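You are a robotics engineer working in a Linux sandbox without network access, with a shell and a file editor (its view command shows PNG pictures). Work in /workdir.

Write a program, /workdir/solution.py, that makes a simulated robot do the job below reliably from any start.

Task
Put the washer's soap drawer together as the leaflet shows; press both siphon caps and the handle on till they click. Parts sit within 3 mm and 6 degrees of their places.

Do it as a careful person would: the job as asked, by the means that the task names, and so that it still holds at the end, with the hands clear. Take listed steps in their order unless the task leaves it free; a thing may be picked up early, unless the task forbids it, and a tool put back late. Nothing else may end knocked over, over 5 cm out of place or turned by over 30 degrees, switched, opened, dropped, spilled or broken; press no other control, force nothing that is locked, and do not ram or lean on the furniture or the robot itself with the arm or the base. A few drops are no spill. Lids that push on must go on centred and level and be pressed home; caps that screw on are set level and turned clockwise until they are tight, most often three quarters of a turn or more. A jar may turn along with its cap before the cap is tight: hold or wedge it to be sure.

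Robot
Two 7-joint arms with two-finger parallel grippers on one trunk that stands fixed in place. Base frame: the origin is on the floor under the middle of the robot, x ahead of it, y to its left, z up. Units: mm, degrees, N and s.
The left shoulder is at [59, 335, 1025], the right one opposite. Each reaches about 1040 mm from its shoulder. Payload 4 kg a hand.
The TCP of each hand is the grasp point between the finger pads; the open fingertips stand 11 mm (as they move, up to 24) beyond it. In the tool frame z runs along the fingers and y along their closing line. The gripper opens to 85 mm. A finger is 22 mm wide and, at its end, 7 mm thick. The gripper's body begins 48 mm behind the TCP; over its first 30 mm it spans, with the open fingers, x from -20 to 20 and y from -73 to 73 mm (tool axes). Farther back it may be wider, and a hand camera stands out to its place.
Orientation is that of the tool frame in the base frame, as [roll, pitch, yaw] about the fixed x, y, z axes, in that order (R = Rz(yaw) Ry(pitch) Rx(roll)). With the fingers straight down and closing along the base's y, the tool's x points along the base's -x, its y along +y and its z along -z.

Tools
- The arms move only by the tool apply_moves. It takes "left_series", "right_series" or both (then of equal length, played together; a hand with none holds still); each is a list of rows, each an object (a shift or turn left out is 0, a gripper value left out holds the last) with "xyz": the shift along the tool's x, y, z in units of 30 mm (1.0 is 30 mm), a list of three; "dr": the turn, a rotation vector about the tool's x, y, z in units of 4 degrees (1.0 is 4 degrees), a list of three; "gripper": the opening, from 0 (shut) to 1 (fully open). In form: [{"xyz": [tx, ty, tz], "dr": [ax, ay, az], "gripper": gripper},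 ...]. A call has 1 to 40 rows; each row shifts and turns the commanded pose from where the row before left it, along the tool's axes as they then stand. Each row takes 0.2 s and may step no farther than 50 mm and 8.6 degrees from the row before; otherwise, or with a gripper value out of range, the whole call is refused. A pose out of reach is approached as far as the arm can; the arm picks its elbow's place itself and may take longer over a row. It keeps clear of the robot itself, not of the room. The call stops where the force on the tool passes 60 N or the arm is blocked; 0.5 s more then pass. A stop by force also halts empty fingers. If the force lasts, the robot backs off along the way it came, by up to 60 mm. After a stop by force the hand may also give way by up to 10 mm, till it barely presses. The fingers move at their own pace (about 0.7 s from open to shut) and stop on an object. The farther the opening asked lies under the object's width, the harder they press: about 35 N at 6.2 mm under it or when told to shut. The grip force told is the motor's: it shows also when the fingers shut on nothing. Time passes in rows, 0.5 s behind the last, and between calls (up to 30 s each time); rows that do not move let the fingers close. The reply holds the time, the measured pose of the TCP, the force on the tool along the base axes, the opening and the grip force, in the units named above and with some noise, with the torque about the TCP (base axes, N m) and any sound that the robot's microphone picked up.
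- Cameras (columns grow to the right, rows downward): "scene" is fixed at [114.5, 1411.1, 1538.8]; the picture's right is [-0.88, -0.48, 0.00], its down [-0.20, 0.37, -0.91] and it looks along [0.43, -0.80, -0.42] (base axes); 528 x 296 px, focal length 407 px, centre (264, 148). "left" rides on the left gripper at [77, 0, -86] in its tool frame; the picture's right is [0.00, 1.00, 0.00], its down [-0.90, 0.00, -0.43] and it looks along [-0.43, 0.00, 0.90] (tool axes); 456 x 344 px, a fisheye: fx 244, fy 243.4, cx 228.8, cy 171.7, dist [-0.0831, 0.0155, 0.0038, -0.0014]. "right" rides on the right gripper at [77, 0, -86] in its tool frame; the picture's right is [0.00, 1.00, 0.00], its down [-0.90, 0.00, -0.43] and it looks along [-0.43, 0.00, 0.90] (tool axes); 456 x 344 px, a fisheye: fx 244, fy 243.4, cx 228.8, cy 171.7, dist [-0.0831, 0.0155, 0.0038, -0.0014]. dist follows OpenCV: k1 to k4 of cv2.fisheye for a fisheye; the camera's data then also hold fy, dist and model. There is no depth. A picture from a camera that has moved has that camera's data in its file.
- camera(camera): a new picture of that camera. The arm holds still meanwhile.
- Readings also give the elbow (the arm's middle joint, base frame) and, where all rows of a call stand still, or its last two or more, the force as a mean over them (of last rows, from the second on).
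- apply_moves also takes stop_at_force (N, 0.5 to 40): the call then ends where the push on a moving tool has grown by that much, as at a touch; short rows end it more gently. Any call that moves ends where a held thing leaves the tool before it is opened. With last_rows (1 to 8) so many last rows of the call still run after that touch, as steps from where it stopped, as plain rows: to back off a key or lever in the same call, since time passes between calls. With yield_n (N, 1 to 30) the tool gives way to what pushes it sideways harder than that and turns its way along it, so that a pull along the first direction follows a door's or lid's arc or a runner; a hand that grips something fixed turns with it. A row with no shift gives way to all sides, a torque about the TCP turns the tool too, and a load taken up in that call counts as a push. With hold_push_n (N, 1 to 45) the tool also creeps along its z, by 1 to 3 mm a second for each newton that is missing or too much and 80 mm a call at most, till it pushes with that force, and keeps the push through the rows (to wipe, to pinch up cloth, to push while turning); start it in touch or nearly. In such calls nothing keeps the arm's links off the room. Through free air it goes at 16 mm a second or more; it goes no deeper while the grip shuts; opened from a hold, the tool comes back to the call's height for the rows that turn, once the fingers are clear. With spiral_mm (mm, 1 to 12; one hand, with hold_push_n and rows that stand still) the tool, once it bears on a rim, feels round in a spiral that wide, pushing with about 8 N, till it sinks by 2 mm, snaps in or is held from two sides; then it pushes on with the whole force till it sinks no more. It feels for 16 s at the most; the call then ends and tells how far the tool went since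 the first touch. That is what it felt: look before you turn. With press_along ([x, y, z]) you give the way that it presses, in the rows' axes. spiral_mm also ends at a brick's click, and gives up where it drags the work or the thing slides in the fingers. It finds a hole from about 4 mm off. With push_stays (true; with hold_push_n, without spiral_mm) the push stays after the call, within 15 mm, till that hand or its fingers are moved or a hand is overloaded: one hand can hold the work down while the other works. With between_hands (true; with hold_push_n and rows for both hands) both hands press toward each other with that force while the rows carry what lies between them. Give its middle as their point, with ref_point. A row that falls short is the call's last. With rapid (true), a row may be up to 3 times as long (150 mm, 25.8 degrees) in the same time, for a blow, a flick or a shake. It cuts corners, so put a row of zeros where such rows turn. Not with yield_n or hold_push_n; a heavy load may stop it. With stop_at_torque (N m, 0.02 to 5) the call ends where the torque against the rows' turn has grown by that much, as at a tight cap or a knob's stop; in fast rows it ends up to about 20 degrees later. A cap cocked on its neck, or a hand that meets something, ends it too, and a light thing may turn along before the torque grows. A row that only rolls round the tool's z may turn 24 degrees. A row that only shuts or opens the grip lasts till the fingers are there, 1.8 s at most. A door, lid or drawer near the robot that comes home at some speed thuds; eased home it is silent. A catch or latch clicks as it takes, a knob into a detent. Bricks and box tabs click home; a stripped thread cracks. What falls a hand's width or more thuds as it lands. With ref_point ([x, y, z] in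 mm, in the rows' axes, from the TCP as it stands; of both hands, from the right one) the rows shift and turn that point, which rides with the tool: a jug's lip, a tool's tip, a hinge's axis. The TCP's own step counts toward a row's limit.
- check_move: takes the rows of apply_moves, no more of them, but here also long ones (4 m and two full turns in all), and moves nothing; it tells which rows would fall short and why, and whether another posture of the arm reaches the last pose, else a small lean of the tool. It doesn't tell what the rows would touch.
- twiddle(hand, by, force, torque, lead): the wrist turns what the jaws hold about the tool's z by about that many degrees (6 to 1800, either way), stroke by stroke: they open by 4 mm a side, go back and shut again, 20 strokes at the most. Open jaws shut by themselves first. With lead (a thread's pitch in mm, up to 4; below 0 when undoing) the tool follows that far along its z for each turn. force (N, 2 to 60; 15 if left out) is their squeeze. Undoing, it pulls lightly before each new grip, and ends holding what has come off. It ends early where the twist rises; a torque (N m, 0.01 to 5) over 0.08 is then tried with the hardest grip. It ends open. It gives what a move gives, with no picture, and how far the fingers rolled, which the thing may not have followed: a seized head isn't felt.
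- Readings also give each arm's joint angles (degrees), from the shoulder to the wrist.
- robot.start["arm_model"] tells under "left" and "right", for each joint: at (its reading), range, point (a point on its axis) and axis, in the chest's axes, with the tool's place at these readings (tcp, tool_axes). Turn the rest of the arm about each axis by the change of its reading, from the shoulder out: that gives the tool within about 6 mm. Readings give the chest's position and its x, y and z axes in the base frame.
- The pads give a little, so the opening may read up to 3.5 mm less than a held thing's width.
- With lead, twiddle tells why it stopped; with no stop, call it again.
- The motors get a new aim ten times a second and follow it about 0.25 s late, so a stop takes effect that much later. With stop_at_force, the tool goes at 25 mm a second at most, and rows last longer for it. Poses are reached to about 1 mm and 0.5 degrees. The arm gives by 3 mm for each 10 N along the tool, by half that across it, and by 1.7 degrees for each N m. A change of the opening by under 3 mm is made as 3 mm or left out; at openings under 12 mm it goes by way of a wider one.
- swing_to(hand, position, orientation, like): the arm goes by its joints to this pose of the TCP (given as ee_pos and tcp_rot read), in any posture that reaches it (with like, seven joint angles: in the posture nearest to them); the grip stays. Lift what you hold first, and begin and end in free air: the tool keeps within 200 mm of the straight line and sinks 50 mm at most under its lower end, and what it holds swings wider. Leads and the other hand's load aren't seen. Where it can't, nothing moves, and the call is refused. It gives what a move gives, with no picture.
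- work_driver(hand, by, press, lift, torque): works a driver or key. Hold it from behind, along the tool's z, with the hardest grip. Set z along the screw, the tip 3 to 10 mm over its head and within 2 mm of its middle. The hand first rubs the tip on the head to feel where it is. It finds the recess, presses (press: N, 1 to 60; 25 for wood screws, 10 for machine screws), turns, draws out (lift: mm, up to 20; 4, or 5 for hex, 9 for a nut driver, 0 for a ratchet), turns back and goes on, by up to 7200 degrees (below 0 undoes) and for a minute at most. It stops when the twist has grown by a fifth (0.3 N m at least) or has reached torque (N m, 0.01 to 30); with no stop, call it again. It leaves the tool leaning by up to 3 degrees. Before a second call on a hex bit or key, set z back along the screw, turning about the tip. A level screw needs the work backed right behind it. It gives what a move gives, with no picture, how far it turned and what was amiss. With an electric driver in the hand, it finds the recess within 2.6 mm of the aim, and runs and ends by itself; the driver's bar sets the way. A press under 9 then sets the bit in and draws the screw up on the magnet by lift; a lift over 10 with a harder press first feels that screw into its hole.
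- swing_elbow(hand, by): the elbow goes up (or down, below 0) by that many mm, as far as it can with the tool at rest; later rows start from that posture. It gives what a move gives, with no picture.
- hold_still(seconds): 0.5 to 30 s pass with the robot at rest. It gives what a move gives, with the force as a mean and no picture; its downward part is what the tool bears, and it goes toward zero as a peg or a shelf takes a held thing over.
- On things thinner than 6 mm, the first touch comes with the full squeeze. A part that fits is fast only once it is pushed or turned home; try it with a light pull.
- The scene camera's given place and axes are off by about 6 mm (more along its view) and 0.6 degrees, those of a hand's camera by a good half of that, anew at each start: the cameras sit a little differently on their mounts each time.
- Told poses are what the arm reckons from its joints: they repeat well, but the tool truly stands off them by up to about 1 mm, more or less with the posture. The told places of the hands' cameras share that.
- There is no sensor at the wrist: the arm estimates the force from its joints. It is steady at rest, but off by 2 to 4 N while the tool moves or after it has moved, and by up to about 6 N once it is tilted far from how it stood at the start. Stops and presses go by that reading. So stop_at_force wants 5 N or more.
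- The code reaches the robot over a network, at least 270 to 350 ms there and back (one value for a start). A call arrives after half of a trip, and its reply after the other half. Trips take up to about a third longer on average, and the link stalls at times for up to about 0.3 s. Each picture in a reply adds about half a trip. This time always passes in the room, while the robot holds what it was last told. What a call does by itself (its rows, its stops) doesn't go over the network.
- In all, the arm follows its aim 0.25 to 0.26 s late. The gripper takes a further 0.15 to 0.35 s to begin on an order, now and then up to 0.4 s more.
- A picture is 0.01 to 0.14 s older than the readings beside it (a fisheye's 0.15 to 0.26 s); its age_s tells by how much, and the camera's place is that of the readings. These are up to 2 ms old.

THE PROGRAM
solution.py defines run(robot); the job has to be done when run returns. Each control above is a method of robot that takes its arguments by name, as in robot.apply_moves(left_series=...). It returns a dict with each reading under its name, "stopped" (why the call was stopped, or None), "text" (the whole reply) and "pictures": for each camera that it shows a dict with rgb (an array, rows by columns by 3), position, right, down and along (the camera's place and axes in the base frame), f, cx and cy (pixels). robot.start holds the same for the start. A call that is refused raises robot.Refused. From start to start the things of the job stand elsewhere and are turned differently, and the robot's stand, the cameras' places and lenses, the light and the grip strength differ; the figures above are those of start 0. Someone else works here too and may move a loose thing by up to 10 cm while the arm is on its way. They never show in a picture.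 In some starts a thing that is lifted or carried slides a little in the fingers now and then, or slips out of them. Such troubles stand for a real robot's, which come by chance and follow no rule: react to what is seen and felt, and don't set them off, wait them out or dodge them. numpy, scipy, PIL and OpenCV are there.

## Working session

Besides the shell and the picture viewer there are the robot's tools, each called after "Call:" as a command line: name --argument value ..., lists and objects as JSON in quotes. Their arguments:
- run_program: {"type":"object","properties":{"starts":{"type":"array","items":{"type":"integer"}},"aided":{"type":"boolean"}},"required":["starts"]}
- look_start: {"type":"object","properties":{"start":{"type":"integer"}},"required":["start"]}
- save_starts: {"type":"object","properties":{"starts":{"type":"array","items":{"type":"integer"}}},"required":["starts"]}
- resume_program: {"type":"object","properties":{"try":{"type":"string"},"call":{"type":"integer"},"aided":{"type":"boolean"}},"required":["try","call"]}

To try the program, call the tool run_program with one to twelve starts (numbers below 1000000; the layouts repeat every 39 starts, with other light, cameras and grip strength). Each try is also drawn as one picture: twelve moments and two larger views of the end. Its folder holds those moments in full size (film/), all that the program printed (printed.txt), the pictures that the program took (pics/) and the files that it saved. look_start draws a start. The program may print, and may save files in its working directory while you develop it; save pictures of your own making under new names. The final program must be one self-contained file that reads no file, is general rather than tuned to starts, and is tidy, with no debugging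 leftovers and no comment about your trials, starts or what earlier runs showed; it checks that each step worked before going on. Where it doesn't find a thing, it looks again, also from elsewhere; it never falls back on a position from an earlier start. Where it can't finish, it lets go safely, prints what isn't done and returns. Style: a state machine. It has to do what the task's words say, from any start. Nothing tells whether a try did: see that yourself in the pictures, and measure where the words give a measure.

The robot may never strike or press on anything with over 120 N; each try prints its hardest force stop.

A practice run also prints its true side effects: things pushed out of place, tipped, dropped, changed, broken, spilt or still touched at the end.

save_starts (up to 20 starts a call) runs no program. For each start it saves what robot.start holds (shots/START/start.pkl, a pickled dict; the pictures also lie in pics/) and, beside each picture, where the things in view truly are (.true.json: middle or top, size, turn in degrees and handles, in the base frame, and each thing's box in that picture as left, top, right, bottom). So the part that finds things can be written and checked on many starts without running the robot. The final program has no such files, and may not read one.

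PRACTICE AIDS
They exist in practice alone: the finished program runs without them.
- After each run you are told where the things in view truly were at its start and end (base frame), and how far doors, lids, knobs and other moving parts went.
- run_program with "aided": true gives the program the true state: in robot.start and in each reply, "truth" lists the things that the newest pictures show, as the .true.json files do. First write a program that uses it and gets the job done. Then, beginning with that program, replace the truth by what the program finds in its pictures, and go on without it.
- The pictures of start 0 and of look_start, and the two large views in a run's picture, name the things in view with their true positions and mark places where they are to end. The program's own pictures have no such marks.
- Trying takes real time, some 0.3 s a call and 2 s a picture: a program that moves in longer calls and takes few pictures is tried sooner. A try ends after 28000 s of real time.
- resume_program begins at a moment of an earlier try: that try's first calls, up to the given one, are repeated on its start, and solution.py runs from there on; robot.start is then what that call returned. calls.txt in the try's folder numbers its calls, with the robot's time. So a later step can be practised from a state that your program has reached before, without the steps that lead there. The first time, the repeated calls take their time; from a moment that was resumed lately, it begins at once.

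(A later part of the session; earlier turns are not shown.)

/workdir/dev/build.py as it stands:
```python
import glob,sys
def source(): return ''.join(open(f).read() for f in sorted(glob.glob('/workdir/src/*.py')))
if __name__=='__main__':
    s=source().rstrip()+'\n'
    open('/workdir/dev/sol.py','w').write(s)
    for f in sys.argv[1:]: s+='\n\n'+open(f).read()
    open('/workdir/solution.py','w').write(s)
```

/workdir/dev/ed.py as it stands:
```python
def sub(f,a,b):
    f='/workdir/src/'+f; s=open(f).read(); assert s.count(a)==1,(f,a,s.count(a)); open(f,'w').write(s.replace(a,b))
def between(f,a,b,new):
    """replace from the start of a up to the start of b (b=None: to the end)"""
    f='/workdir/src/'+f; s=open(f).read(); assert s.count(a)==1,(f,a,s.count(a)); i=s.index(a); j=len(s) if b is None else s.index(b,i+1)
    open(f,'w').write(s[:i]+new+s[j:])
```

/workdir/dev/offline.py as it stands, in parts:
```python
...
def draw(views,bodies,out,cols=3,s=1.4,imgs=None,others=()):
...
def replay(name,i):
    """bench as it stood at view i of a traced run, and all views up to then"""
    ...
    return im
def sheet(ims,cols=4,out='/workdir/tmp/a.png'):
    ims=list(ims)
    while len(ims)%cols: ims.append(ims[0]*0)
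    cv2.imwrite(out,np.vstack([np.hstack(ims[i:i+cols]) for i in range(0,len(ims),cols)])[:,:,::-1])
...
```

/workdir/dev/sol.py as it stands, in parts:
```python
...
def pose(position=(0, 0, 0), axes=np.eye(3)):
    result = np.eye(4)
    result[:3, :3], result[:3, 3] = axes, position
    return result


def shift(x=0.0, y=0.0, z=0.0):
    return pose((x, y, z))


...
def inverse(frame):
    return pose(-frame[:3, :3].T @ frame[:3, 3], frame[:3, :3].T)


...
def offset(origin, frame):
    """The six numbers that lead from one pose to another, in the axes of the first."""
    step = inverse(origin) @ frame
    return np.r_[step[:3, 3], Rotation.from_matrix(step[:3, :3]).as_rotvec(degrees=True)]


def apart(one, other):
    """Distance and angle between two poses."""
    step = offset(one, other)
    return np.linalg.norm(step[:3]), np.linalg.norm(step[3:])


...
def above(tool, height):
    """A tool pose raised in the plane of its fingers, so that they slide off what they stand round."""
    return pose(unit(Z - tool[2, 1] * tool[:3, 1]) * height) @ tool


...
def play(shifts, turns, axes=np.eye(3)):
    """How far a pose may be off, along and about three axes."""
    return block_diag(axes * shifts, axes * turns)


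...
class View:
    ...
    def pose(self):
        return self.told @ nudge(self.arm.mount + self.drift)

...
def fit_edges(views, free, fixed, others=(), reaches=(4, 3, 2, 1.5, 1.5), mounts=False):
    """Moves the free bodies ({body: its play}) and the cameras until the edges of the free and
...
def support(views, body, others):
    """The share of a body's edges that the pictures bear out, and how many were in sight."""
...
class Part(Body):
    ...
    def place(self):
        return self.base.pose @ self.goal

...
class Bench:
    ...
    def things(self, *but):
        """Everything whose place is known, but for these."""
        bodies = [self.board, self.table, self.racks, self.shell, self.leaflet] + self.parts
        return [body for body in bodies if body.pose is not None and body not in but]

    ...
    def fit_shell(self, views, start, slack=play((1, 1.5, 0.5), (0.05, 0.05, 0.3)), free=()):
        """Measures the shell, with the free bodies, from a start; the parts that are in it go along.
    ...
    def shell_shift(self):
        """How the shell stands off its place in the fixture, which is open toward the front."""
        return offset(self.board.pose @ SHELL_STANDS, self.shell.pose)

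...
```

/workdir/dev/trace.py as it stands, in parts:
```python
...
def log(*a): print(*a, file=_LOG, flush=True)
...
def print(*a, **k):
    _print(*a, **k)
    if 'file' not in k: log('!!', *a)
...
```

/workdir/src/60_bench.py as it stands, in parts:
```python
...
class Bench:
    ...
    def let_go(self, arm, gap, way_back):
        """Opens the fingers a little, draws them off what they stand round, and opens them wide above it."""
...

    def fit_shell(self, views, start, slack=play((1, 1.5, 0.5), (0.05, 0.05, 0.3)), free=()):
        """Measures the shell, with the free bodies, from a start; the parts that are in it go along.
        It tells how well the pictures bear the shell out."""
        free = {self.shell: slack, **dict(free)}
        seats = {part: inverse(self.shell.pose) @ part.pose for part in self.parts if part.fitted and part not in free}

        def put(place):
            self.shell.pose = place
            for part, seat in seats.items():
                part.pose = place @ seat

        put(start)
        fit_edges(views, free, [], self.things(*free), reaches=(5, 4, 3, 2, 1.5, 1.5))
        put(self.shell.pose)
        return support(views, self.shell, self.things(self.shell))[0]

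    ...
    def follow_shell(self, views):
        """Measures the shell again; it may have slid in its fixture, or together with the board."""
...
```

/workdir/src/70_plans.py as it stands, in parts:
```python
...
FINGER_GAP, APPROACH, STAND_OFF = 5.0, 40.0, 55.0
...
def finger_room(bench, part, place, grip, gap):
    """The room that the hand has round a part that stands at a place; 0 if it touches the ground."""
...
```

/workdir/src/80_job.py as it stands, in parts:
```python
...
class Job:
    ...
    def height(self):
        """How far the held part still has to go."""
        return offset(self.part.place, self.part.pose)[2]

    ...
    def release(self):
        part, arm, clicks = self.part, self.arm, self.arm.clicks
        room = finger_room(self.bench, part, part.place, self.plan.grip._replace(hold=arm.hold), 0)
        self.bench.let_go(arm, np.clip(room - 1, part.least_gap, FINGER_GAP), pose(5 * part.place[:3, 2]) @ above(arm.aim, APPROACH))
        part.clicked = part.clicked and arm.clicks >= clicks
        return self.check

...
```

```bash
cd /workdir; cat src/30_vision.py; cd dev; ./lg 037_start9 "== aim .handle" 220 | head -60
```

```text
# ------------------------------------------------------------------ pictures

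def play(shifts, turns, axes=np.eye(3)):
    """How far a pose may be off, along and about three axes."""
    return block_diag(axes * shifts, axes * turns)


STEADY_VIEW, LOOSE_MOUNT = play(0.35, 0.08), play((3, 3, 6), 0.4)
FAR_OFF = 1e4
Evidence = namedtuple("Evidence", "view likeness depth")


def sample(image, pixels, method=cv2.INTER_LINEAR):
    """Values of an image at a two-dimensional array of pixels."""
    pixels = pixels.astype(np.float32)
    return cv2.remap(image, pixels[..., 0], pixels[..., 1], method)


def in_sight(eye, points, bodies, grown=-0.1):
    """Which of the points have none of the bodies between them and the eye."""
    rays, reach = unit(points - eye), np.linalg.norm(points - eye, axis=1)
    seen = np.ones(len(points), bool)
    for body in bodies:
        seen[seen] = body.entry(eye, rays[seen], grown) > reach[seen] - 0.5
    return seen


class View:
    """A hand camera's picture, the place it was taken from, and the hands that hide part of it."""

    def __init__(self, picture, arm, tool, hands, steady=STEADY_VIEW):
        self.picture, self.rgb = picture, np.asarray(picture["rgb"], np.float32)
        self.focal = np.array([picture["f"], picture.get("fy", picture["f"])])
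        self.centre = np.array([picture["cx"], picture["cy"]])
        self.lens = np.r_[np.asarray(picture["dist"], float)[::-1], 1.0]
        self.arm, self.told, self.hands = arm, tool @ EYE, hands
        self.drift, self.steady, self.casts = np.zeros(6), steady, {}

    @property
    def pose(self):
        return self.told @ nudge(self.arm.mount + self.drift)

    @property
    def eye(self):
        return self.pose[:3, 3]

    def project(self, points):
        local = carry(inverse(self.pose), points)
        across = np.hypot(local[..., 0], local[..., 1]) + 1e-9
        theta = np.minimum(np.arctan2(across, local[..., 2]), 1.5)
        scale = theta * np.polyval(self.lens, theta ** 2) / across
        return self.centre + self.focal * local[..., :2] * scale[..., None]

    def rays(self, pixels):
        flat = (pixels - self.centre) / self.focal
        radius = np.linalg.norm(flat, axis=-1, keepdims=True) + 1e-9
        theta = radius
        for _ in range(8):
            theta = radius / np.polyval(self.lens, theta ** 2)
        return np.concatenate([flat / radius * np.sin(theta), np.cos(theta)], axis=-1) @ self.pose[:3, :3].T

    def framed(self, pixels, border=4):
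        size = np.array(self.rgb.shape[1::-1])
        return (((pixels > border) & (pixels < size - 1 - border)).all(-1)
                & (np.linalg.norm((pixels - self.centre) / self.focal, axis=-1) < 0.95))

    def sees(self, points, bodies):
        """Which of the points lie in the picture with nothing in front of them."""
        seen = self.framed(self.project(points))
        seen[seen] = in_sight(self.eye, points[seen], self.hands, 1.5)
        seen[seen] = in_sight(self.eye, points[seen], bodies)
        return seen

    @cached_property
    def grid(self):
        """Every second pixel of every second row."""
        rows, columns = self.rgb.shape[:2]
        return np.stack(np.meshgrid(np.arange(0.5, columns, 2), np.arange(0.5, rows, 2)), axis=-1)

    def depth(self, bodies, grown):
        """For each pixel, how far off the nearest of these bodies is."""
        nearest = np.full(self.grid.shape[:2], FAR_OFF, np.float32)
        for body in bodies:
            key = body.shape, body.pose.tobytes(), grown
            if key not in self.casts:
                self.casts[key] = body.entry(self.eye, self.rays(self.grid).reshape(-1, 3), grown).astype(np.float32)
            nearest = np.minimum(nearest, self.casts[key].reshape(nearest.shape))
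        return nearest.repeat(2, 0).repeat(2, 1)

    def covered(self, bodies, grown):
        return self.depth(bodies, grown) < FAR_OFF

    @property
    def blind(self):
        return self.covered(self.hands, 1.0) | ~self.framed(self.grid, 0).repeat(2, 0).repeat(2, 1)

    def likeness(self, colour):
        """For each pixel, from -1 to 1, whether it has this colour."""
        rgb = cv2.GaussianBlur(self.rgb, (0, 0), 0.6) / self.arm.white
        light = rgb.mean(2)
        red, green, blue = np.moveaxis(rgb / (3 * light[..., None] + 0.06), 2, 0)
        greenish, reddish = green - (red + blue) / 2, red - blue
        margins = {
            "wood": ((reddish - 0.1) / 0.04, (light - 0.2) / 0.05),
            "blue": ((-reddish - 0.13) / 0.08,),
            "green": ((greenish - 0.1) / 0.03, (green - red - 0.04) / 0.03),
            "orange": ((red - green + 0.16 * light - 0.21) / 0.02, (reddish - 0.18) / 0.04, (light - 0.17) / 0.04),
            "black": ((0.25 - light) / 0.07,),
            "grey": ((0.1 - np.abs(reddish)) / 0.04, (0.02 - greenish) / 0.012, (light - 0.16) / 0.05),
        }[colour]
        return np.clip(np.min(margins, axis=0), -1, 1).astype(np.float32)

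    def evidence(self, colour, table, known):
        """The likeness over the table, left open where a known body could pass for a thing of that colour."""
        result = cv2.morphologyEx(self.likeness(colour), cv2.MORPH_CLOSE, np.ones((3, 3)), iterations=2)
        alike = self.covered([body for body in known if body.colour in (colour, "any")], 2.0)
        on_table = self.covered([table], -7.0 if colour in ("grey", "black") else 14.0)
        result[self.blind | (result > 0) & (alike | ~on_table)] = 0
        return Evidence(self, result, self.depth(known, 0.5))

    def edges(self, body, bodies):
        """The edge points of a body that this picture can show, and their normals in it."""
        points, ways, outline = body.shape.edges(carry(inverse(body.pose), self.eye))
        world = carry(body.pose, points)
        seen = self.sees(world, bodies) & (np.linalg.norm(world - self.eye, axis=1) < 520)
        pixels = self.project(world)
        along = self.project(carry(body.pose, points + 0.5 * ways)) - pixels
        if (seen & outline).any():
            seen &= outline | (cKDTree(pixels[seen & outline]).query(pixels)[0] > 3.5)
        seen &= np.linalg.norm(along, axis=1) > 0.1
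        return points[seen], unit(along[seen])[:, ::-1] * (-1, 1)

    def nearest_edges(self, pixels, normals, reach):
        """Along each normal: how far off the likeliest edge lies, and how strong it is."""
        steps = np.arange(-reach - 1, reach + 1.01, 0.25)
        line = pixels[:, None] + normals[:, None] * steps[:, None]
        beside = (normals[:, ::-1] * (-1, 1))[:, None]
        profile = sum(sample(self.rgb, line + side * beside, cv2.INTER_CUBIC) for side in (-1, 0, 1)) / 3
        slope = np.linalg.norm(profile[:, 4:] - profile[:, :-4], axis=2) / np.sqrt(3)
        before, middle, after, steps = slope[:, :-2], slope[:, 1:-1], slope[:, 2:], steps[3:-3]
        merit = np.where((middle >= before) & (middle > after), middle * np.exp(-(steps / reach) ** 2), 0)
        best = np.arange(len(pixels)), merit.argmax(1)
        curve = np.minimum(before[best] - 2 * middle[best] + after[best], -1e-6)
        distance = steps[best[1]] + np.clip(0.125 * (before[best] - after[best]) / curve, -0.25, 0.25)
        return distance, np.where(merit[best] > 0, middle[best], 0)


def view_of_pads(views):
    """The mean of one camera's pictures, in which only its open fingers stay sharp, in the tool's frame."""
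    picture = dict(views[0].picture, rgb=np.mean([view.rgb for view in views], axis=0))
    return View(picture, views[0].arm, np.eye(4), [], STEADY_VIEW / 20)


def silhouette(view, colour):
    """A view in which the only edges are the borders of one colour."""
    twin = copy.copy(view)
    twin.rgb = np.repeat(cv2.GaussianBlur(view.likeness(colour), (0, 0), 1.0)[..., None] * 60, 3, axis=2)
    return twin


def fit_edges(views, free, fixed, others=(), reaches=(4, 3, 2, 1.5, 1.5), mounts=False):
    """Moves the free bodies ({body: its play}) and the cameras until the edges of the free and
    the fixed bodies lie on those in the pictures."""
    arms = list({view.arm.name: view.arm for view in views}.values()) if mounts else []
    owners = list(free) + list(views) + arms
    column = {owner: slice(6 * i, 6 * i + 6) for i, owner in enumerate(owners)}
    plays = block_diag(*free.values(), *[view.steady for view in views], *[LOOSE_MOUNT] * len(arms))
    stiffness = np.linalg.inv(plays @ plays.T)
    state = np.concatenate([np.zeros(6)] * len(free) + [view.drift for view in views] + [arm.mount for arm in arms])
    starts = {body: (pose(body.middle), pose(-body.middle) @ body.pose) for body in free}
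    bodies = list(free) + list(fixed)

    def leverage(frame, points, gradient):
        return np.hstack([gradient @ frame[:3, :3],
                          np.radians(np.cross(points - frame[:3, 3], gradient) @ frame[:3, :3])])

    for round_, reach in enumerate(reaches):
        if round_ % 2 == 0:
            edges = [(view, body, *view.edges(body, bodies + list(others))) for view in views for body in bodies]
        matches = []
        for view, body, points, normals in edges:
            if len(points):
                pixels = view.project(carry(body.pose, points))
                distance, strength = view.nearest_edges(pixels, normals, reach)
                matches.append((view, body, points, normals, pixels + normals * distance[:, None],
                                np.clip((strength - 3) / 15, 0, 1)))
        for _ in range(3):
            normal, pull = stiffness.copy(), -stiffness @ state
            for view, body, points, normals, targets, trust in matches:
                world = carry(body.pose, points)
                pixels = view.project(world[None] + np.vstack([np.zeros(3), np.eye(3) * 0.1])[:, None])
                miss = ((targets - pixels[0]) * normals).sum(1)
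                gradient = ((pixels[1:] - pixels[0]) * normals).sum(2).T / 0.1
                rows = np.zeros((len(points), len(state)))
                rows[:, column[view]] = -leverage(view.pose, world, gradient)
                if mounts:
                    rows[:, column[view.arm]] = rows[:, column[view]]
                if body in free:
                    rows[:, column[body]] = leverage(pose(body.middle), world, gradient)
                weight = 2 * trust / (1 + (miss / max(0.4, reach / 3)) ** 2) ** 2
                normal += rows.T @ (rows * weight[:, None])
                pull += rows.T @ (weight * miss)
            state = state + np.linalg.solve(normal, pull)
            for body, (pivot, start) in starts.items():
                body.pose = pivot @ nudge(state[column[body]]) @ start
            for view in views:
                view.drift = state[column[view]]
            for arm in arms:
                arm.mount = state[column[arm]]
    for body, (pivot, start) in starts.items():
        if body.shape.round:
            body.pose = body.pose @ turn(Z, -offset(pivot @ start, body.pose)[5])


def support(views, body, others):
    """The share of a body's edges that the pictures bear out, and how many were in sight."""
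    hits = []
    for view in views:
        points, normals = view.edges(body, [body] + list(others))
        if len(points):
            distance, strength = view.nearest_edges(view.project(carry(body.pose, points)), normals, 2)
            hits.extend((np.abs(distance) < 0.8) & (strength > 4))
    return (np.mean(hits) if hits else 0.0), len(hits)


def vote(seen, points):
    """The likeness that a picture shows at a two-dimensional array of points; 0 where something known hides them."""
    pixels, distance = seen.view.project(points), np.linalg.norm(seen.view.eye - points, axis=-1)
    return sample(seen.likeness, pixels) * (distance < sample(seen.depth, pixels, cv2.INTER_NEAREST) + 3)


def coverage(evidence, shape, poses):
    """For each pose of a shape: how much of it is seen in its colour, and how much in another (1 is all of it)."""
    points, normals = shape.skin
    every = max(1, len(points) // 300)
    picks = np.random.default_rng(0).permutation(len(points))[::every]
    world = points[picks] @ poses[:, :3, :3].transpose(0, 2, 1) + poses[:, None, :3, 3]
    normals = normals[picks] @ poses[:, :3, :3].transpose(0, 2, 1)
    right, wrong, usual = 0.0, 0.0, 0.0
    for seen in evidence:
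        toward = seen.view.eye - world
        area = np.maximum((toward * normals).sum(2), 0) / np.linalg.norm(toward, axis=2) ** 3
        votes = area * vote(seen, world)
        right, wrong = right + np.maximum(votes, 0).sum(1), wrong - np.minimum(votes, 0).sum(1)
        usual = usual + area.sum(1).mean()
    return right / usual, wrong / usual


def climb(merit, start, spreads, middle, rounds=6, count=80, settle=lambda poses: poses):
    """Random search for the pose of most merit near a start, by shifts along the base's axes and turns about 'middle'."""
    random, best = np.random.default_rng(1), start
    for round_ in range(rounds):
        steps = random.normal(size=(count, 6)) * np.asarray(spreads, float) * 0.7 ** round_
        steps[0] = 0
        pivot = pose(carry(best, middle))
        poses = settle(pivot @ nudge(steps) @ inverse(pivot) @ best)
        best = poses[merit(poses).argmax()]
    return best


def find_mount(view, pads):
    """Sets where a camera sits on its hand, by its picture of the finger pads."""
    tries = []
    for guess in itertools.product((-4, 0, 4), (-5, 0, 5), (-12, -6, 0, 6, 12)):
        view.arm.mount = np.r_[guess, 0.0, 0.0, 0.0]
        fit_edges([view], {}, [pads], reaches=(6, 4, 2), mounts=True)
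        tries.append((support([view], pads, [])[0], view.arm.mount))
    view.arm.mount = max(tries, key=lambda found: found[0])[1]


def overhead(view, image, frame, xs, ys):
    """An image as it falls on the plane z = 0 of a frame; its rows run along x."""
    grid = np.stack(np.meshgrid(xs, ys, [0.0], indexing="ij"), axis=-1)[:, :, 0]
    return sample(image, view.project(carry(frame, grid)))


def find_board(views):
    """The board's rough pose: wood of its size, with the pale shell at its place on it."""
    cell = 8.0
    xs, ys = np.arange(0, 1100, cell), np.arange(-900, 900, cell)
    maps = [np.where(view.blind, 0, view.likeness("wood")).astype(np.float32) for view in views]
    across, along = np.meshgrid(np.arange(-36, 37) * cell, np.arange(-54, 55) * cell, indexing="ij")
    best = (-1.0, None)
    for height in np.arange(650, 851, 10.0):
        plan = sum(overhead(view, wood, shift(z=height), xs, ys) for view, wood in zip(views, maps))
        for yaw in range(-24, 25, 3):
            x, y, _ = np.moveaxis(carry(turn(Z, -yaw), np.stack([across, along, 0 * along], -1)), -1, 0)
            beyond = np.maximum(np.abs(x) - BOARD.high[0], np.abs(y) - BOARD.high[1])
            pattern = np.where(beyond < -30, 0.2, np.where(beyond < 0, 1.0, np.where(beyond < 30, -1.0, 0.0)))
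            pattern[(np.abs(x - SHELL_STANDS[0, 3]) < 60) & (np.abs(y - SHELL_STANDS[1, 3]) < 110)] = -0.5
            match = cv2.matchTemplate(plan, pattern.astype(np.float32), cv2.TM_CCORR) / np.abs(pattern).sum()
            row, column = np.unravel_index(match.argmax(), match.shape)
            if match.max() > best[0]:
                best = match.max(), shift(xs[row + 36], ys[column + 54], height) @ turn(Z, yaw)
    return best[1] if best[0] > 0.3 else None


== aim [handle] t=1048 cpu=75 views=64 call=443
  gauge handle 0.79 moved [0.7, 0.8, 0.1, 0.4, -0, 0.3] to place [0.3, 0.1, 19.3, 1.5, -0.2, 0.6] shell [-0.1, 0.3, -0.1, 0, 0.1, -0.3] [0.8, 0.4, 0.4] [64, 65, 66, 67]
== fit [handle] t=1088 cpu=82 views=68 call=457
   call l 3  F [1, 1, -2] open 14.1 29.3 [0.5, 0.4, 12.2, -2.2, -0.1, -0] 
   call l 7 s12 F [1, 1, -2] open 14.1 29.6 [0.5, 0.3, 4.8, -2.2, -0.1, -0] 
   call l 4 s14 F [0, 4, 1] open 14.1 30.1 [0.6, 0.4, 1.3, -1.9, -0.2, -0] 
== press [handle] t=1097 cpu=82 views=68 call=460
   call l 3  F [-0, 5, 1] open 14.1 29.7 [0.5, 0.3, 0.1, -1.7, -0.2, -0] 
   call l 3  F [-0, 5, 2] open 14.1 29.6 [1, 0.2, -4.3, -1.9, -0.2, -0] 
   call l 3  F [0, 5, 1] open 14.1 30.4 [1.2, 0.3, -7, -1.8, -0.2, -0] 
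   call l 3  F [0, 5, 1] open 14.1 30.1 [0.8, 0.4, -9.2, -1.8, -0.3, -0] 
   call l 3  F [-2, 8, 2] open 14.1 29.2 [1, -0.2, -10.4, -1.4, -0.2, 0.1] heard: snap
   call l 3  F [-1, 3, 2] open 14.1 30.3 [1, -0.2, -9.9, -1.2, -0.2, 0.1] 
== check [handle] t=1113 cpu=82 views=68 call=470
  gauge handle 0.23 moved [2.5, 1.1, 1.6, 1.2, -2.5, -0.2] to place [0.8, -0.2, 3, 1.3, -2.9, -0.3] shell [-0.4, 0.6, 0.2, 0, -0, 0.2] [-0.7, 11, 0.3] [68, 69]
!! check: the handle is not seen in its place
== find [handle] t=1113 cpu=83 views=70 call=472
  spot handle False [53.2, 138, 45.8]  [0] [-0.7, 11, 0.3] [70, 71]
== look_round [handle] t=1134 cpu=87 views=72 call=480
  spot handle False None  [0.4, 0.4, 0.45, 0.44, 0.44, 0.28, 0.27, 0.25]  [70, 71, 72, 73]
== search [handle] t=1155 cpu=108 views=75 call=489
  spot handle True [54.5, 132.6, 28.5] [-0.01, -0.37, -0.93] [0.31, 0.35, 0.46, 0.79, 0.44, 0.32, 0.42, 0.42] [0.6, 5.6, -17] [75, 76, 77, 78]
== find [handle] t=1255 cpu=146 views=85 call=526
  spot handle False [54.5, 132.6, 28.5]  [0.34] [0.6, 5.6, -17] [85, 86]
== look_round [handle] t=1312 cpu=149 views=87 call=535
  spot handle True [57.4, 132.4, 34.4] [0.01, 0.33, -0.94] [0.28, 0.17, 0.43, 0.58, 0.4, 0.35, 0.36, 0.32] [3.5, 5.4, -11.1] [85, 86, 87, 88]
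== search [handle] t=1345 cpu=174 views=90 call=546
  spot handle True [53.5, 133.9, 29.7] [0, -0.3, -0.95] [0.36, 0.56, 0.36, 0.32, 0.42, 0.4, 0.37, 0.41] [-0.4, 7, -15.8] [90, 91, 92, 93]
== find [handle] t=1455 cpu=226 views=100 call=582
  spot handle False [53.5, 133.9, 29.7]  [0.44] [-0.4, 7, -15.8] [100, 101]
== look_round [handle] t=1499 cpu=230 views=102 call=588
  spot handle False None  [0.26, 0.27, 0.47, 0.41, 0.24, 0.23, 0.32, 0.22]  [100, 101, 102, 103]
== search [handle] t=1525 cpu=261 views=105 call=597
  spot handle True [53.5, 135.5, 31.5] [-0.01, -0.17, -0.99] [0.56, 0.58, 0.54, 0.61, 0.47, 0.61, 0.39, 0.45] [-0.5, 8.5, -14] [105, 106, 107, 108]
== find [handle] t=1637 cpu=300 views=115 call=633
  spot handle False [53.5, 135.5, 31.5]  [0.42] [-0.5, 8.5, -14] [115, 116]
== look_round [handle] t=1680 cpu=302 views=117 call=639
  spot handle True [53.6, 130.4, 36.9] [0.01, 0.56, -0.83] [0.23, 0.23, 0.43, 0.61, 0.29, 0.32, 0.3, 0.34] [-0.3, 3.4, -8.7] [115, 116, 117, 118]
== search [handle] t=1706 cpu=326 views=120 call=648
  spot handle True [53.8, 133.8, 35.2] [0, 0.33, -0.94] [0.51, 0.57, 0.47, 0.35, 0.67, 0.66, 0.44, 0.6] [-0.1, 6.8, -10.3] [120, 121, 122, 123]
== find [handle] t=1815 cpu=362 views=130 call=684
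  spot handle False [53.8, 133.8, 35.2]  [0.45] [-0.1, 6.8, -10.3] [130, 131]
== look_round [handle] t=1857 cpu=365 views=132 call=691
  spot handle True [53.7, 128.1, 34.1] [-0, -0.61, -0.79] [0.2, 0.41, 0.49, 0.39, 0.33, 0.34, 0.23, 0.24] [-0.2, 1.1, -11.5] [130, 131, 132, 133]
== search [handle] t=1891 cpu=390 views=135 call=704
  spot handle True [50.8, 132.4, 25] [-0.21, -0.24, -0.95] [0.52, 0.56, 0.46, 0.57, 0.46, 0.48, 0.54, 0.48] [-3.2, 5.5, -20.6] [135, 136, 137, 138]
== find [handle] t=1997 cpu=426 views=145 call=740
  spot handle False [50.8, 132.4, 25]  [0.44] [-3.2, 5.5, -20.6] [145, 146]
== look_round [handle] t=2037 cpu=429 views=147 call=746
  spot handle False None  [0.32, 0.32, 0.45, 0.43, 0.43, 0.29, 0.42, 0.28]  [145, 146, 147, 148]
== search [handle] t=2066 cpu=457 views=150 call=756
  spot handle True [51.5, 132.9, 25] [0.2, 0.25, -0.95] [0.56, 0.5, 0.54, 0.47, 0.55, 0.34, 0.4, 0.38] [-2.4, 5.9, -20.5] [150, 151, 152, 153]
== find [handle] t=2178 cpu=498 views=160 call=792
  spot handle False [51.5, 132.9, 25]  [0.13] [-2.4, 5.9, -20.5] [160, 161]
== look_round [handle] t=2230 cpu=502 views=162 call=800
  spot handle False None  [0.28, 0.29, 0.37, 0.37, 0.4, 0.42, 0.21, 0.29]  [160, 161, 162, 163]
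== search [handle] t=2260 cpu=535 views=165 call=809
  spot handle True [53.5, 133.3, 32.3] [0, -0.34, -0.94] [0.31, 0.38, 0.53, 0.39, 0.48, 0.39, 0.52, 0.35] [-0.4, 6.4, -13.2] [165, 166, 167, 168]
== find [handle] t=2375 cpu=575 views=175 call=844
  spot handle False [53.5, 133.3, 32.3]  [0.44] [-0.4, 6.4, -13.2] [175, 176]
```

```bash
cd /workdir/dev; export OMP_NUM_THREADS=1 OPENBLAS_NUM_THREADS=1; cat > t1.py <<'E'
from offline import *
b,V=replay('037_start9',69)
print(b.shell_shift.round(1))
for vs in ([68,69],):
    views=[V[i] for i in vs]
    before=b.shell.pose
    for y in (0,-6,-10,-12):
        for v in views: v.drift=np.zeros(6)
        s=b.fit_shell(views,before@shift(0,y),play((3,3,.3),(.05,.05,1)))
        print(y,round(s,2),offset(before,b.shell.pose).round(1),support(views,b.shell,b.things(b.shell)))
    b.fit_shell(views,before)
    draw(views,[b.shell,b.parts[8]],'/workdir/tmp/a.png',cols=2,s=1.8,others=b.things())
E
python3 t1.py
```

```text
[-0.5  9.7 -0.2 -0.1  0.1 -0.3]
0 0.71 [-0.8  0.4  0.4  0.  -0.   0.5] (np.float64(0.7114716106604867), 863)
-6 0.84 [ 0.3 -9.3 -0.2  0.  -0.   0.7] (np.float64(0.8385093167701864), 805)
-10 0.88 [  0.3 -10.1  -0.3   0.   -0.    0.7] (np.float64(0.876117496807152), 783)
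-12 0.84 [ 0.3 -9.5 -0.2  0.  -0.   0.6] (np.float64(0.8406524466750314), 797)
```

```bash
cd /workdir/dev; cat t_shell.py; cat ed.py
```

```text
from offline import *
import re
run=sys.argv[1]
L=open(glob.glob(f'/workdir/runs/*{run}')[0]+'/log.txt').read().split('\n')
s0=None
for l in L:
    if l.startswith('  gauge'):
        idx=eval(l[l.rindex('['):])
        b,V=replay(run,idx[-1]); vs=[V[i] for i in idx]
        if s0 is None: s0=b.shell.pose
        was=b.shell.pose; res=[]
        sup=support(vs,b.shell,b.things(b.shell))[0]
        for dx,dy in ((0,0),(0,-6),(0,6)):
            b.shell.pose=was@shift(dx,dy)
            fit_edges(vs,{b.shell:play((3,3,0.3),(0.05,0.05,1))},[],b.things(b.shell),reaches=(6,5,4,3,2,1.5))
            res.append((support(vs,b.shell,b.things(b.shell))[0],b.shell.pose))
        m,p=max(res,key=lambda r:r[0])
        print(l[8:22],idx,'was',offset(s0,was)[[0,1,5]].round(1),round(sup,2),'now',offset(s0,p)[[0,1,5]].round(1),round(m,2),flush=True)
def sub(f,a,b):
    f='/workdir/src/'+f; s=open(f).read(); assert s.count(a)==1,(f,a,s.count(a)); open(f,'w').write(s.replace(a,b))
def between(f,a,b,new):
    """replace from the start of a up to the start of b (b=None: to the end)"""
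    f='/workdir/src/'+f; s=open(f).read(); assert s.count(a)==1,(f,a,s.count(a)); i=s.index(a); j=len(s) if b is None else s.index(b,i+1)
    open(f,'w').write(s[:i]+new+s[j:])
```

```bash
cd /workdir/dev; export OMP_NUM_THREADS=1 OPENBLAS_NUM_THREADS=1; cat > e.py <<'E'
from ed import *
between('60_bench.py','''        found = [(self.fit_shell(views, before), self.shell.pose)]''','''        if apart(before, self.shell.pose)[0] > 3:''','''        found = [(self.fit_shell(views, before), self.shell.pose)]
        for enough, steps in ((0.85, (0,)), (0.6, (-5, 5))):
            if max(share for share, _ in found) < enough:
                found += [(self.fit_shell(views, before @ shift(x, y), play((3, 3, 0.3), (0.05, 0.05, 1))) - 0.06, self.shell.pose)
                          for x, y in itertools.product(steps, (0, -6, 6, -12, 12, 20))]
        self.fit_shell(views, max(found, key=lambda result: result[0])[1])
''')
E
python3 e.py; cat > t_shell.py <<'E'
from offline import *
import re
for run in sys.argv[1:]:
  L=open(glob.glob(f'/workdir/runs/*{run}')[0]+'/log.txt').read().split('\n')
  out=[]
  for l in L:
    if l.startswith('  gauge'):
        idx=eval(l[l.rindex('['):]); row=[]
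        for dy in (0,9):
            b,V=replay(run,idx[-1]); vs=[V[i] for i in idx]
            was=b.shell.pose
            if dy:
                for p in [b.shell]+[p for p in b.parts if p.fitted]: p.pose=was@shift(y=dy)@inverse(was)@p.pose
            t=time.time(); b.follow_shell(vs); row.append((round(apart(was,b.shell.pose)[0],1),round(support(vs,b.shell,b.things(b.shell))[0],2)))
        out.append(f'{l[8:12]}{idx[-1]}:{row[0][0]}/{row[0][1]}|{row[1][0]}')
  print(run,' '.join(out),round(time.time()-t,1),flush=True)
E
(timeout 550 python3 t_shell.py 036_start4 036_start6 > ../tmp/o1 &  timeout 550 python3 t_shell.py 036_start10 036_start18 > ../tmp/o2; wait); cat ../tmp/o1 ../tmp/o2
```

```text
036_start4 siph22:0.7/0.75|2.4 siph24:0.5/0.77|0.5 siph32:0.3/0.79|0.3 siph34:0.2/0.8|0.3 long38:1.0/0.78|3.9 long40:0.8/0.78|0.7 shor44:0.8/0.8|0.8 shor46:0.8/0.84|0.7 shor51:0.7/0.86|0.7 shor53:0.2/0.81|0.2 siev57:1.1/0.75|0.8 siev59:0.4/0.88|0.5 gel 63:0.4/0.83|0.4 gel 65:0.9/0.79|0.9 soft70:0.8/0.81|0.8 soft72:0.3/0.79|0.3 fron76:0.7/0.81|9.1 fron78:0.9/0.76|0.8 hand85:1.6/0.81|1.8 hand87:2.3/0.84|1.3 2.1
036_start6 siph19:0.7/0.76|0.7 siph21:1.6/0.81|1.7 siph29:1.0/0.78|1.0 siph31:0.5/0.76|2.0 long35:0.6/0.76|0.5 long37:0.3/0.81|0.2 shor41:0.8/0.74|0.6 shor43:0.2/0.79|0.2 shor47:1.1/0.82|3.5 shor49:0.4/0.78|0.4 siev53:0.7/0.82|0.7 siev55:0.7/0.87|0.7 gel 59:1.3/0.72|1.3 gel 61:0.9/0.78|0.9 soft66:1.9/0.83|1.1 soft68:0.3/0.8|8.2 fron72:0.5/0.8|7.4 fron74:0.8/0.74|2.1 hand97:1.6/0.8|3.2 hand99:0.3/0.8|0.3 1.8
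036_start10 siph19:0.1/0.72|0.2 siph21:0.5/0.75|0.4 siph34:0.4/0.77|0.4 siph36:0.4/0.8|0.4 long40:0.9/0.77|1.1 long42:0.8/0.79|1.2 shor46:1.2/0.79|1.2 shor48:1.0/0.78|1.0 shor52:0.5/0.76|0.5 shor54:0.5/0.78|0.4 siev60:0.4/0.83|0.4 siev62:0.9/0.86|0.9 gel 66:0.3/0.82|0.3 gel 68:0.3/0.82|0.3 soft73:0.4/0.84|0.4 soft75:0.4/0.82|0.4 fron79:0.9/0.78|0.8 fron81:0.3/0.85|7.3 hand101:0.6/0.76|0.5 hand103:1.0/0.92|3.1 1.9
036_start18 siph19:0.8/0.78|0.8 siph21:1.0/0.79|0.8 siph54:0.3/0.8|0.4 siph56:0.4/0.78|0.5 long60:1.0/0.74|2.3 long62:0.8/0.73|1.0 shor66:0.5/0.76|0.6 shor68:0.5/0.79|0.5 shor72:0.6/0.73|0.5 shor74:0.3/0.78|0.2 siev78:9.3/0.84|8.2 siev80:8.9/0.84|5.8 siev82:8.4/0.82|5.7 siev84:7.5/0.73|7.4 siev86:5.6/0.86|5.6 siev90:4.8/0.77|5.4 siev92:6.2/0.81|5.7 siev94:2.4/0.63|3.5 siev96:3.0/0.78|1.0 gel 105:1.7/0.82|1.5 gel 107:0.6/0.87|0.4 soft115:0.9/0.81|0.8 soft117:0.3/0.8|0.3 fron124:0.6/0.77|0.6 fron126:1.6/0.72|1.6 hand139:1.8/0.8|9.2 hand141:0.9/0.86|3.3 1.8
```

```bash
cd /workdir/dev; cat > e.py <<'E'
from ed import *
between('60_bench.py','''    def fit_shell(self''','''    @property
    def shell_shift''','''    def put_shell(self, place, was, *but):
        """Gives the shell a new place; the parts that are in it go along."""
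        for part in self.parts:
            if (part.fitted or part.clicked) and part.pose is not None and part not in but:
                part.pose = place @ inverse(was) @ part.pose
        self.shell.pose = place

    def fit_shell(self, views, start, slack=play((1, 1.5, 0.5), (0.05, 0.05, 0.3)), free=()):
        """Measures the shell, with the free bodies, from a start; tells how well the pictures bear it out."""
        free = {self.shell: slack, **dict(free)}
        self.put_shell(start, self.shell.pose, *free)
        fit_edges(views, free, [], self.things(*free), reaches=(5, 4, 3, 2, 1.5, 1.5))
        self.put_shell(self.shell.pose, start, *free)
        return support(views, self.shell, self.things(self.shell))[0]

''')
sub('80_job.py','''        part, arm, clicks = self.part, self.arm, self.arm.clicks
        room = finger_room(self.bench, part, part.place, self.plan.grip._replace(hold=arm.hold), 0)
        self.bench.let_go(arm, np.clip(room - 1, part.least_gap, FINGER_GAP), pose(5 * part.place[:3, 2]) @ above(arm.aim, APPROACH))
''','''        """Lets go; a part that went in past its place has pushed the shell along."""
        bench, part, arm, clicks = self.bench, self.part, self.arm, self.arm.clicks
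        bench.put_shell(pose(min(self.height() + 1, 0) * part.place[:3, 2] * (1, 1, 0)) @ bench.shell.pose, bench.shell.pose, part)
        room = finger_room(bench, part, part.place, self.plan.grip._replace(hold=arm.hold), 0)
        bench.let_go(arm, np.clip(room - 1, part.least_gap, FINGER_GAP), pose(5 * part.place[:3, 2]) @ above(arm.aim, APPROACH))
''')
E
python3 e.py; cat ../src/70_plans.py; python3 resume.py 037_start9 457 fit
```

```text
# ------------------------------------------------------------------ choosing a grip

Plan = namedtuple("Plan", "arm grip gap place final onward", defaults=[None])
FINGER_GAP, APPROACH, STAND_OFF = 5.0, 40.0, 55.0
PUSHING_GAP, PUSHING_LEANS = 4.0, [(X, 0)] + list(itertools.product((X, Y), (-15, 15, -30, 30)))
ANY_WAY_UP = nudge(np.hstack([np.zeros((4000, 3)), Rotation.random(4000, random_state=3).as_rotvec(degrees=True)]))


def open_hand(grip, gap):
    return hand_shape(round(min(grip.width + 2 * gap, FULL_OPENING)))


def finger_room(bench, part, place, grip, gap):
    """The room that the hand has round a part that stands at a place; 0 if it touches the ground."""
    hull, tool = open_hand(grip, gap).hull, place @ grip.hold
    points = carry(tool, hull)
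    if abs(tool[2, 1]) > 0.85 or clearance(points, [bench.board, bench.table], 1.0) < 0.8:
        return 0.0
    points = np.vstack([points] + [carry(above(tool, height), hull[::2]) for height in (APPROACH / 2, APPROACH)])
    return clearance(points, bench.obstacles(part, bench.board, bench.table), 8.0)


def ease(arm, tools, stations=(np.eye(4), shift(z=60)), steepest=62):
    """What it costs to work at these tool poses; it is infinite where the arm cannot."""
    slack = np.min([arm.slack(station @ tools) for station in stations], axis=0)
    tilt = np.degrees(np.arccos(np.clip(-tools[..., 2, 2], -1, 1)))
    cost = 0.6 * np.maximum(22 - slack, 0) + (tilt / 15) ** 2 + 0.02 * arm.trespass(tools)
    return np.where((slack > 0) & (tilt < steepest), cost, np.inf)


class Planner:
    """Finds the shortest way for a part from where it lies to its place."""

    def __init__(self, bench, part):
        self.bench, self.part = bench, part

    def room_here(self, grip):
        """The room that the hand has for a grip on the part, and the gap to leave on either side."""
        room = finger_room(self.bench, self.part, self.part.pose, grip, FINGER_GAP)
        if room > FINGER_GAP / 2:
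            return room, FINGER_GAP
        return min(finger_room(self.bench, self.part, self.part.pose, grip, FINGER_GAP / 2), FINGER_GAP / 2), FINGER_GAP / 2

    def costs_here(self, arm, grips):
        whims = self.bench.random.uniform(0, 5 * self.bench.unrest, len(grips))
        return ease(arm, self.part.pose @ np.array([grip.hold for grip in grips])) + [grip.cost for grip in grips] + whims

    def pairings(self, grips, places, extras, final):
        """Plans that take the part to one of the places in one grip, the cheapest first."""
        room_here = lru_cache(None)(lambda g: self.room_here(grips[g]))
        room_there = lru_cache(None)(
            lambda p, g: finger_room(self.bench, self.part, places[p], grips[g], 0 if final else FINGER_GAP))

        def cramped(arm, p, g):
            if room_here(g)[0] > 1.2 and room_there(p, g) > (0.5 if final else 1.2):
                return 4 * (16 - room_here(g)[0] - room_there(p, g))
            return None

        choices, stations = [], self.part.stations() if final else (np.eye(4), shift(z=60))
        for arm in self.bench.arms:
            costs = self.costs_here(arm, grips)
            for g in np.flatnonzero(np.isfinite(costs)):
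                totals = costs[g] + extras + ease(arm, places @ grips[g].hold, stations)
                choices += [(totals[p], arm, p, g) for p in np.flatnonzero(np.isfinite(totals))]
        for arm, p, g in cheapest_first(choices, cramped, 1000):
            yield Plan(arm, grips[g], room_here(g)[1], places[p], final)

    def direct(self):
        places = self.part.place @ np.array(self.part.twins)
        return next(self.pairings(self.part.grips(), places, np.zeros(len(places)), True), None)

    def free_spots(self):
        """The middles of the emptiest patches in each half of the board, and the room that they have."""
        bench = self.bench
        points = bench.patch(0, 0, 8, BOARD.high[0] - 40, BOARD.high[1] - 40, 25)
        bodies = bench.things(self.part, bench.board, bench.table) + [Body(PANEL, bench.shell.pose @ shift(0, 155))]
        room = np.min([body.shape.distance(carry(inverse(body.pose), points)) for body in bodies], axis=0)
        for side in (-1, 1) * 4:
            best = np.argmax(room * (side * (points[:, 1] - bench.board.pose[1, 3]) > 0))
            if room[best] > 22:
                yield points[best], room[best]
            room[np.linalg.norm(points - points[best], axis=1) < 45] = 0

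    def shifts(self):
        """Plans that put the part down on a free patch of the board."""
        bench, part, choices = self.bench, self.part, []
        others = bench.things(part, bench.board, bench.table)
        for (spot, room), yaw, (rest, cost) in itertools.product(self.free_spots(), range(0, 360, 30), part.set_downs()):
            place = pose(spot) @ turn(Z, yaw) @ rest @ pose(-part.shape.middle)
            place[2, 3] += bench.board.pose[2, 3] - carry(place, part.shape.hull)[:, 2].min()
            if clearance(carry(place, part.shape.hull), others) > 10:
                choices.append((place, cost + 0.2 * max(60 - room, 0)))
        return self.pairings(part.loose_grips(), *map(np.array, zip(*choices)), False) if choices else iter(())

    def by_stops(self, stops):
        """The first move of a way with so many stops on the board."""
        part, start, tried = self.part, self.part.pose, set()
        if not stops:
            return self.direct() or (self.hand_over() if part.passes else None)
        for plan in self.shifts():
            if plan.place.tobytes() not in tried:
                tried.add(plan.place.tobytes())
                part.pose = plan.place
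                onward = part.topples() or any(self.by_stops(fewer) for fewer in range(stops))
                part.pose = start
                if onward:
                    return plan
                if len(tried) > 4 * stops ** 3:
                    break
        return None

    def meeting(self, giver, first, taker, second):
        """Where in the air both hands can hold the part with these grips, or None."""
        bench, part, giving = self.bench, self.part, Body(open_hand(first, FINGER_GAP), first.hold)
        taking = open_hand(second, FINGER_GAP).hull
        if any(clearance(carry(second.hold @ shift(z=-back), taking), [giving], 31) < room
               for back, room in ((0, 5), (20, 5), (STAND_OFF, 20))):
            return None
        choices = []
        for (spot, room), height in itertools.product(itertools.islice(self.free_spots(), 4), (90, 140)):
            places = pose(spot + height * Z) @ ANY_WAY_UP @ pose(-part.shape.middle)
            tools = [places @ first.hold, places @ second.hold]
            spread = giver.side * (giver.joints(tools[0])[0] - taker.joints(tools[1])[0])[:, 1]
            costs = (ease(giver, tools[0], steepest=95) + ease(taker, tools[1], steepest=95)
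                     + 0.1 * (height - room - spread) + np.where(spread > 220, 0, np.inf))
            choices += [(costs[k], places[k]) for k in np.argsort(costs)[:12] if np.isfinite(costs[k])]
        points = np.vstack([part.shape.hull, carry(first.hold, giving.shape.hull), carry(second.hold, taking)])[::3]
        clear = (place for _, place in sorted(choices, key=lambda choice: choice[0])
                 if clearance(carry(place, points), bench.obstacles(part), 30) > 25)
        return next(clear, None)

    def hand_over(self):
        """A plan that picks the part up anyhow and passes it to the other hand."""
        bench, part, grips = self.bench, self.part, self.part.loose_grips()
        endings = sorted(((ease(arm, part.place @ twin @ grip.hold, part.stations()) + grip.cost,
                           Plan(arm, grip, FINGER_GAP, part.place @ twin, True))
                          for arm, twin, grip in itertools.product(bench.arms, part.twins, part.grips())),
                         key=lambda ending: ending[0])
        endings = [plan for cost, plan in endings[:60]
                   if np.isfinite(cost) and finger_room(bench, part, plan.place, plan.grip, 0) > 1.2]
        choices = [(cost, arm, grip) for arm in bench.arms
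                   for cost, grip in zip(self.costs_here(arm, grips), grips) if np.isfinite(cost)]

        def cramped(arm, grip):
            room = self.room_here(grip)[0]
            return 3 * (8 - room) if room > 1.2 else None

        for giver, grip in cheapest_first(choices, cramped, 24):
            for ending in [plan for plan in endings if plan.arm is not giver][:16]:
                place = self.meeting(giver, grip, ending.arm, ending.grip)
                if place is not None:
                    return Plan(giver, grip, self.room_here(grip)[1], place, False, ending)
        return None

    def best(self):
        return self.by_stops(0) or self.by_stops(1) or self.by_stops(2)

    def openness(self, places):
        """How far the part's middle would be from other things and from the edges of the board."""
        bench, middles = self.bench, (places @ np.r_[self.part.shape.middle, 1])[:, :3]
        rooms = [body.shape.distance(carry(inverse(body.pose), middles)) + (body is bench.racks) * 45
                 for body in bench.things(self.part, bench.board, bench.table)]
        inside = (BOARD.high[:2] - np.abs(carry(inverse(bench.board.pose), middles)[:, :2])).min(1)
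        return np.minimum(np.min(rooms + [1.5 * inside + 35], axis=0), 95)

    def pushers(self, way, length, ground):
        """Poses of the shut fingers just behind the part, from which they can push it along the ground."""
        part, hull, across = self.part, hand_shape(0).hull, np.cross(Z, way)
        points = carry(part.pose, part.shape.hull)
        points = points[np.abs((points - part.middle) @ across) < 9]
        rear = part.middle + way * ((points - part.middle) @ way).min()
        level = ground.level(rear + np.arange(-20, length, 3)[:, None] * way + np.array([-12, 0, 12])[:, None, None] * across) + 1.2
        points = points[points[:, 2] > level + 1.5]
        for (axis, lean), yaw in itertools.product(PUSHING_LEANS if len(points) else (), range(0, 360, 90)):
            tool = frame_of(part.middle, -Z, across) @ turn(axis, lean) @ turn(Z, yaw)
            tool[2, 3] += level - carry(tool, hull)[:, 2].min()
            fingers = carry(tool, hull)
            fingers = fingers[fingers[:, 2] < points[:, 2].max() + 2]
            tool[:3, 3] += way * ((points @ way).min() - (fingers @ way).max() - PUSHING_GAP) + across * (
                (part.middle - fingers.mean(0)) @ across)
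            yield Grip(inverse(part.pose) @ tool, 0, 0.3 * abs(lean))

    def shove(self):
        """A plan that pushes the part out into the open with the shut fingers, or None."""
        bench, part, choices = self.bench, self.part, []
        ground, lengths = bench.ground(part), np.arange(5, 120, 5)
        for way in map(heading, range(0, 360, 15)):
            places = np.array([pose(way * length) @ part.pose for length in lengths])
            free = np.cumprod(ground.lifts(part.shape, places)[0] < 1.5) * (lengths >= 20)
            costs = np.where(free, 0.15 * lengths - self.openness(places), np.inf)
            best = costs.argmin()
            grips = list(self.pushers(way, lengths[best], ground)) if free.any() else []
            for arm in bench.arms if grips else ():
                choices += [(cost + costs[best], arm, grip, places[best])
                            for cost, grip in zip(self.costs_here(arm, grips), grips) if np.isfinite(cost)]

        def cramped(arm, grip, place):
            start = part.pose @ grip.hold
            way_in = np.vstack([carry(above(start, height), hand_shape(0).hull) for height in (0, 12, 25, APPROACH)])
            room = min(finger_room(bench, part, part.pose, grip, 0), clearance(way_in, [part]))
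            for step in blend(part.pose, place, 15):
                room = min(room, finger_room(bench, part, step, grip, 0)) if room > 1.2 else room
            return 5 * (PUSHING_GAP - room) if room > 1.2 and arm.slack([place @ grip.hold])[0] > 0 else None

        return next((Plan(arm, grip, 0, place, False) for arm, grip, place in cheapest_first(choices, cramped, 30)), None)

    def prod(self):
        """A plan to push the part home with the shut fingers."""
        return next(self.pairings(self.part.prods(), self.part.pose[None], np.zeros(1), False), None)
```

Call:
resume_program --try "037_start9" --call 457 --aided true

```text
start 9: the program ran to its end; ended at 1440 s after 152 calls; force stops 0; side effects: none; picture: runs/038_start9/film.png
truly, at the start (base frame, mm): long divider middle [528.0, -120.0, 785.0], turned -90.0 degrees; short divider middle [713.0, -310.0, 784.0], turned -90.0 degrees; gel flap middle [713.0, -390.0, 784.0], turned -90.0 degrees; sieve middle [613.0, -310.0, 784.0], turned -90.0 degrees; short divider middle [613.0, -390.0, 784.0], turned -90.0 degrees; softener cover middle [532.0, 183.0, 763.0], turned 177.0 degrees; front panel middle [678.0, 200.0, 790.0], turned 180.0 degrees; siphon cap middle [687.0, -423.0, 761.0], turned 16.0 degrees; siphon cap middle [723.0, -358.0, 761.0], turned -159.0 degrees; drawer handle middle [716.0, 71.0, 758.0], turned 178.0 degrees; soap drawer shell middle [683.0, -116.0, 778.0], turned -90.0 degrees; soap drawer job board middle [628.0, -100.0, 752.0], turned -90.0 degrees; soap drawer leaflet middle [886.0, -90.0, 873.0], turned -90.0 degrees
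truly, at the end (base frame, mm): long divider middle [528.0, -120.0, 785.0], turned -90.0 degrees; short divider middle [713.0, -310.0, 784.0], turned -90.0 degrees; gel flap middle [713.0, -390.0, 784.0], turned -90.0 degrees; sieve middle [613.0, -310.0, 784.0], turned -90.0 degrees; short divider middle [613.0, -390.0, 784.0], turned -90.0 degrees; softener cover middle [649.0, -51.0, 813.0], turned -90.0 degrees; front panel middle [683.0, 8.0, 790.0], turned 180.0 degrees; siphon cap middle [649.0, -71.0, 775.0], turned -82.0 degrees; siphon cap middle [669.0, -358.0, 761.0], turned -123.0 degrees; drawer handle middle [683.0, 26.0, 795.0], turned 180.0 degrees
back_out: the handle does not go in
aim: the handle left the fingers
aim: the handle left the fingers
The drawer is put together.
```

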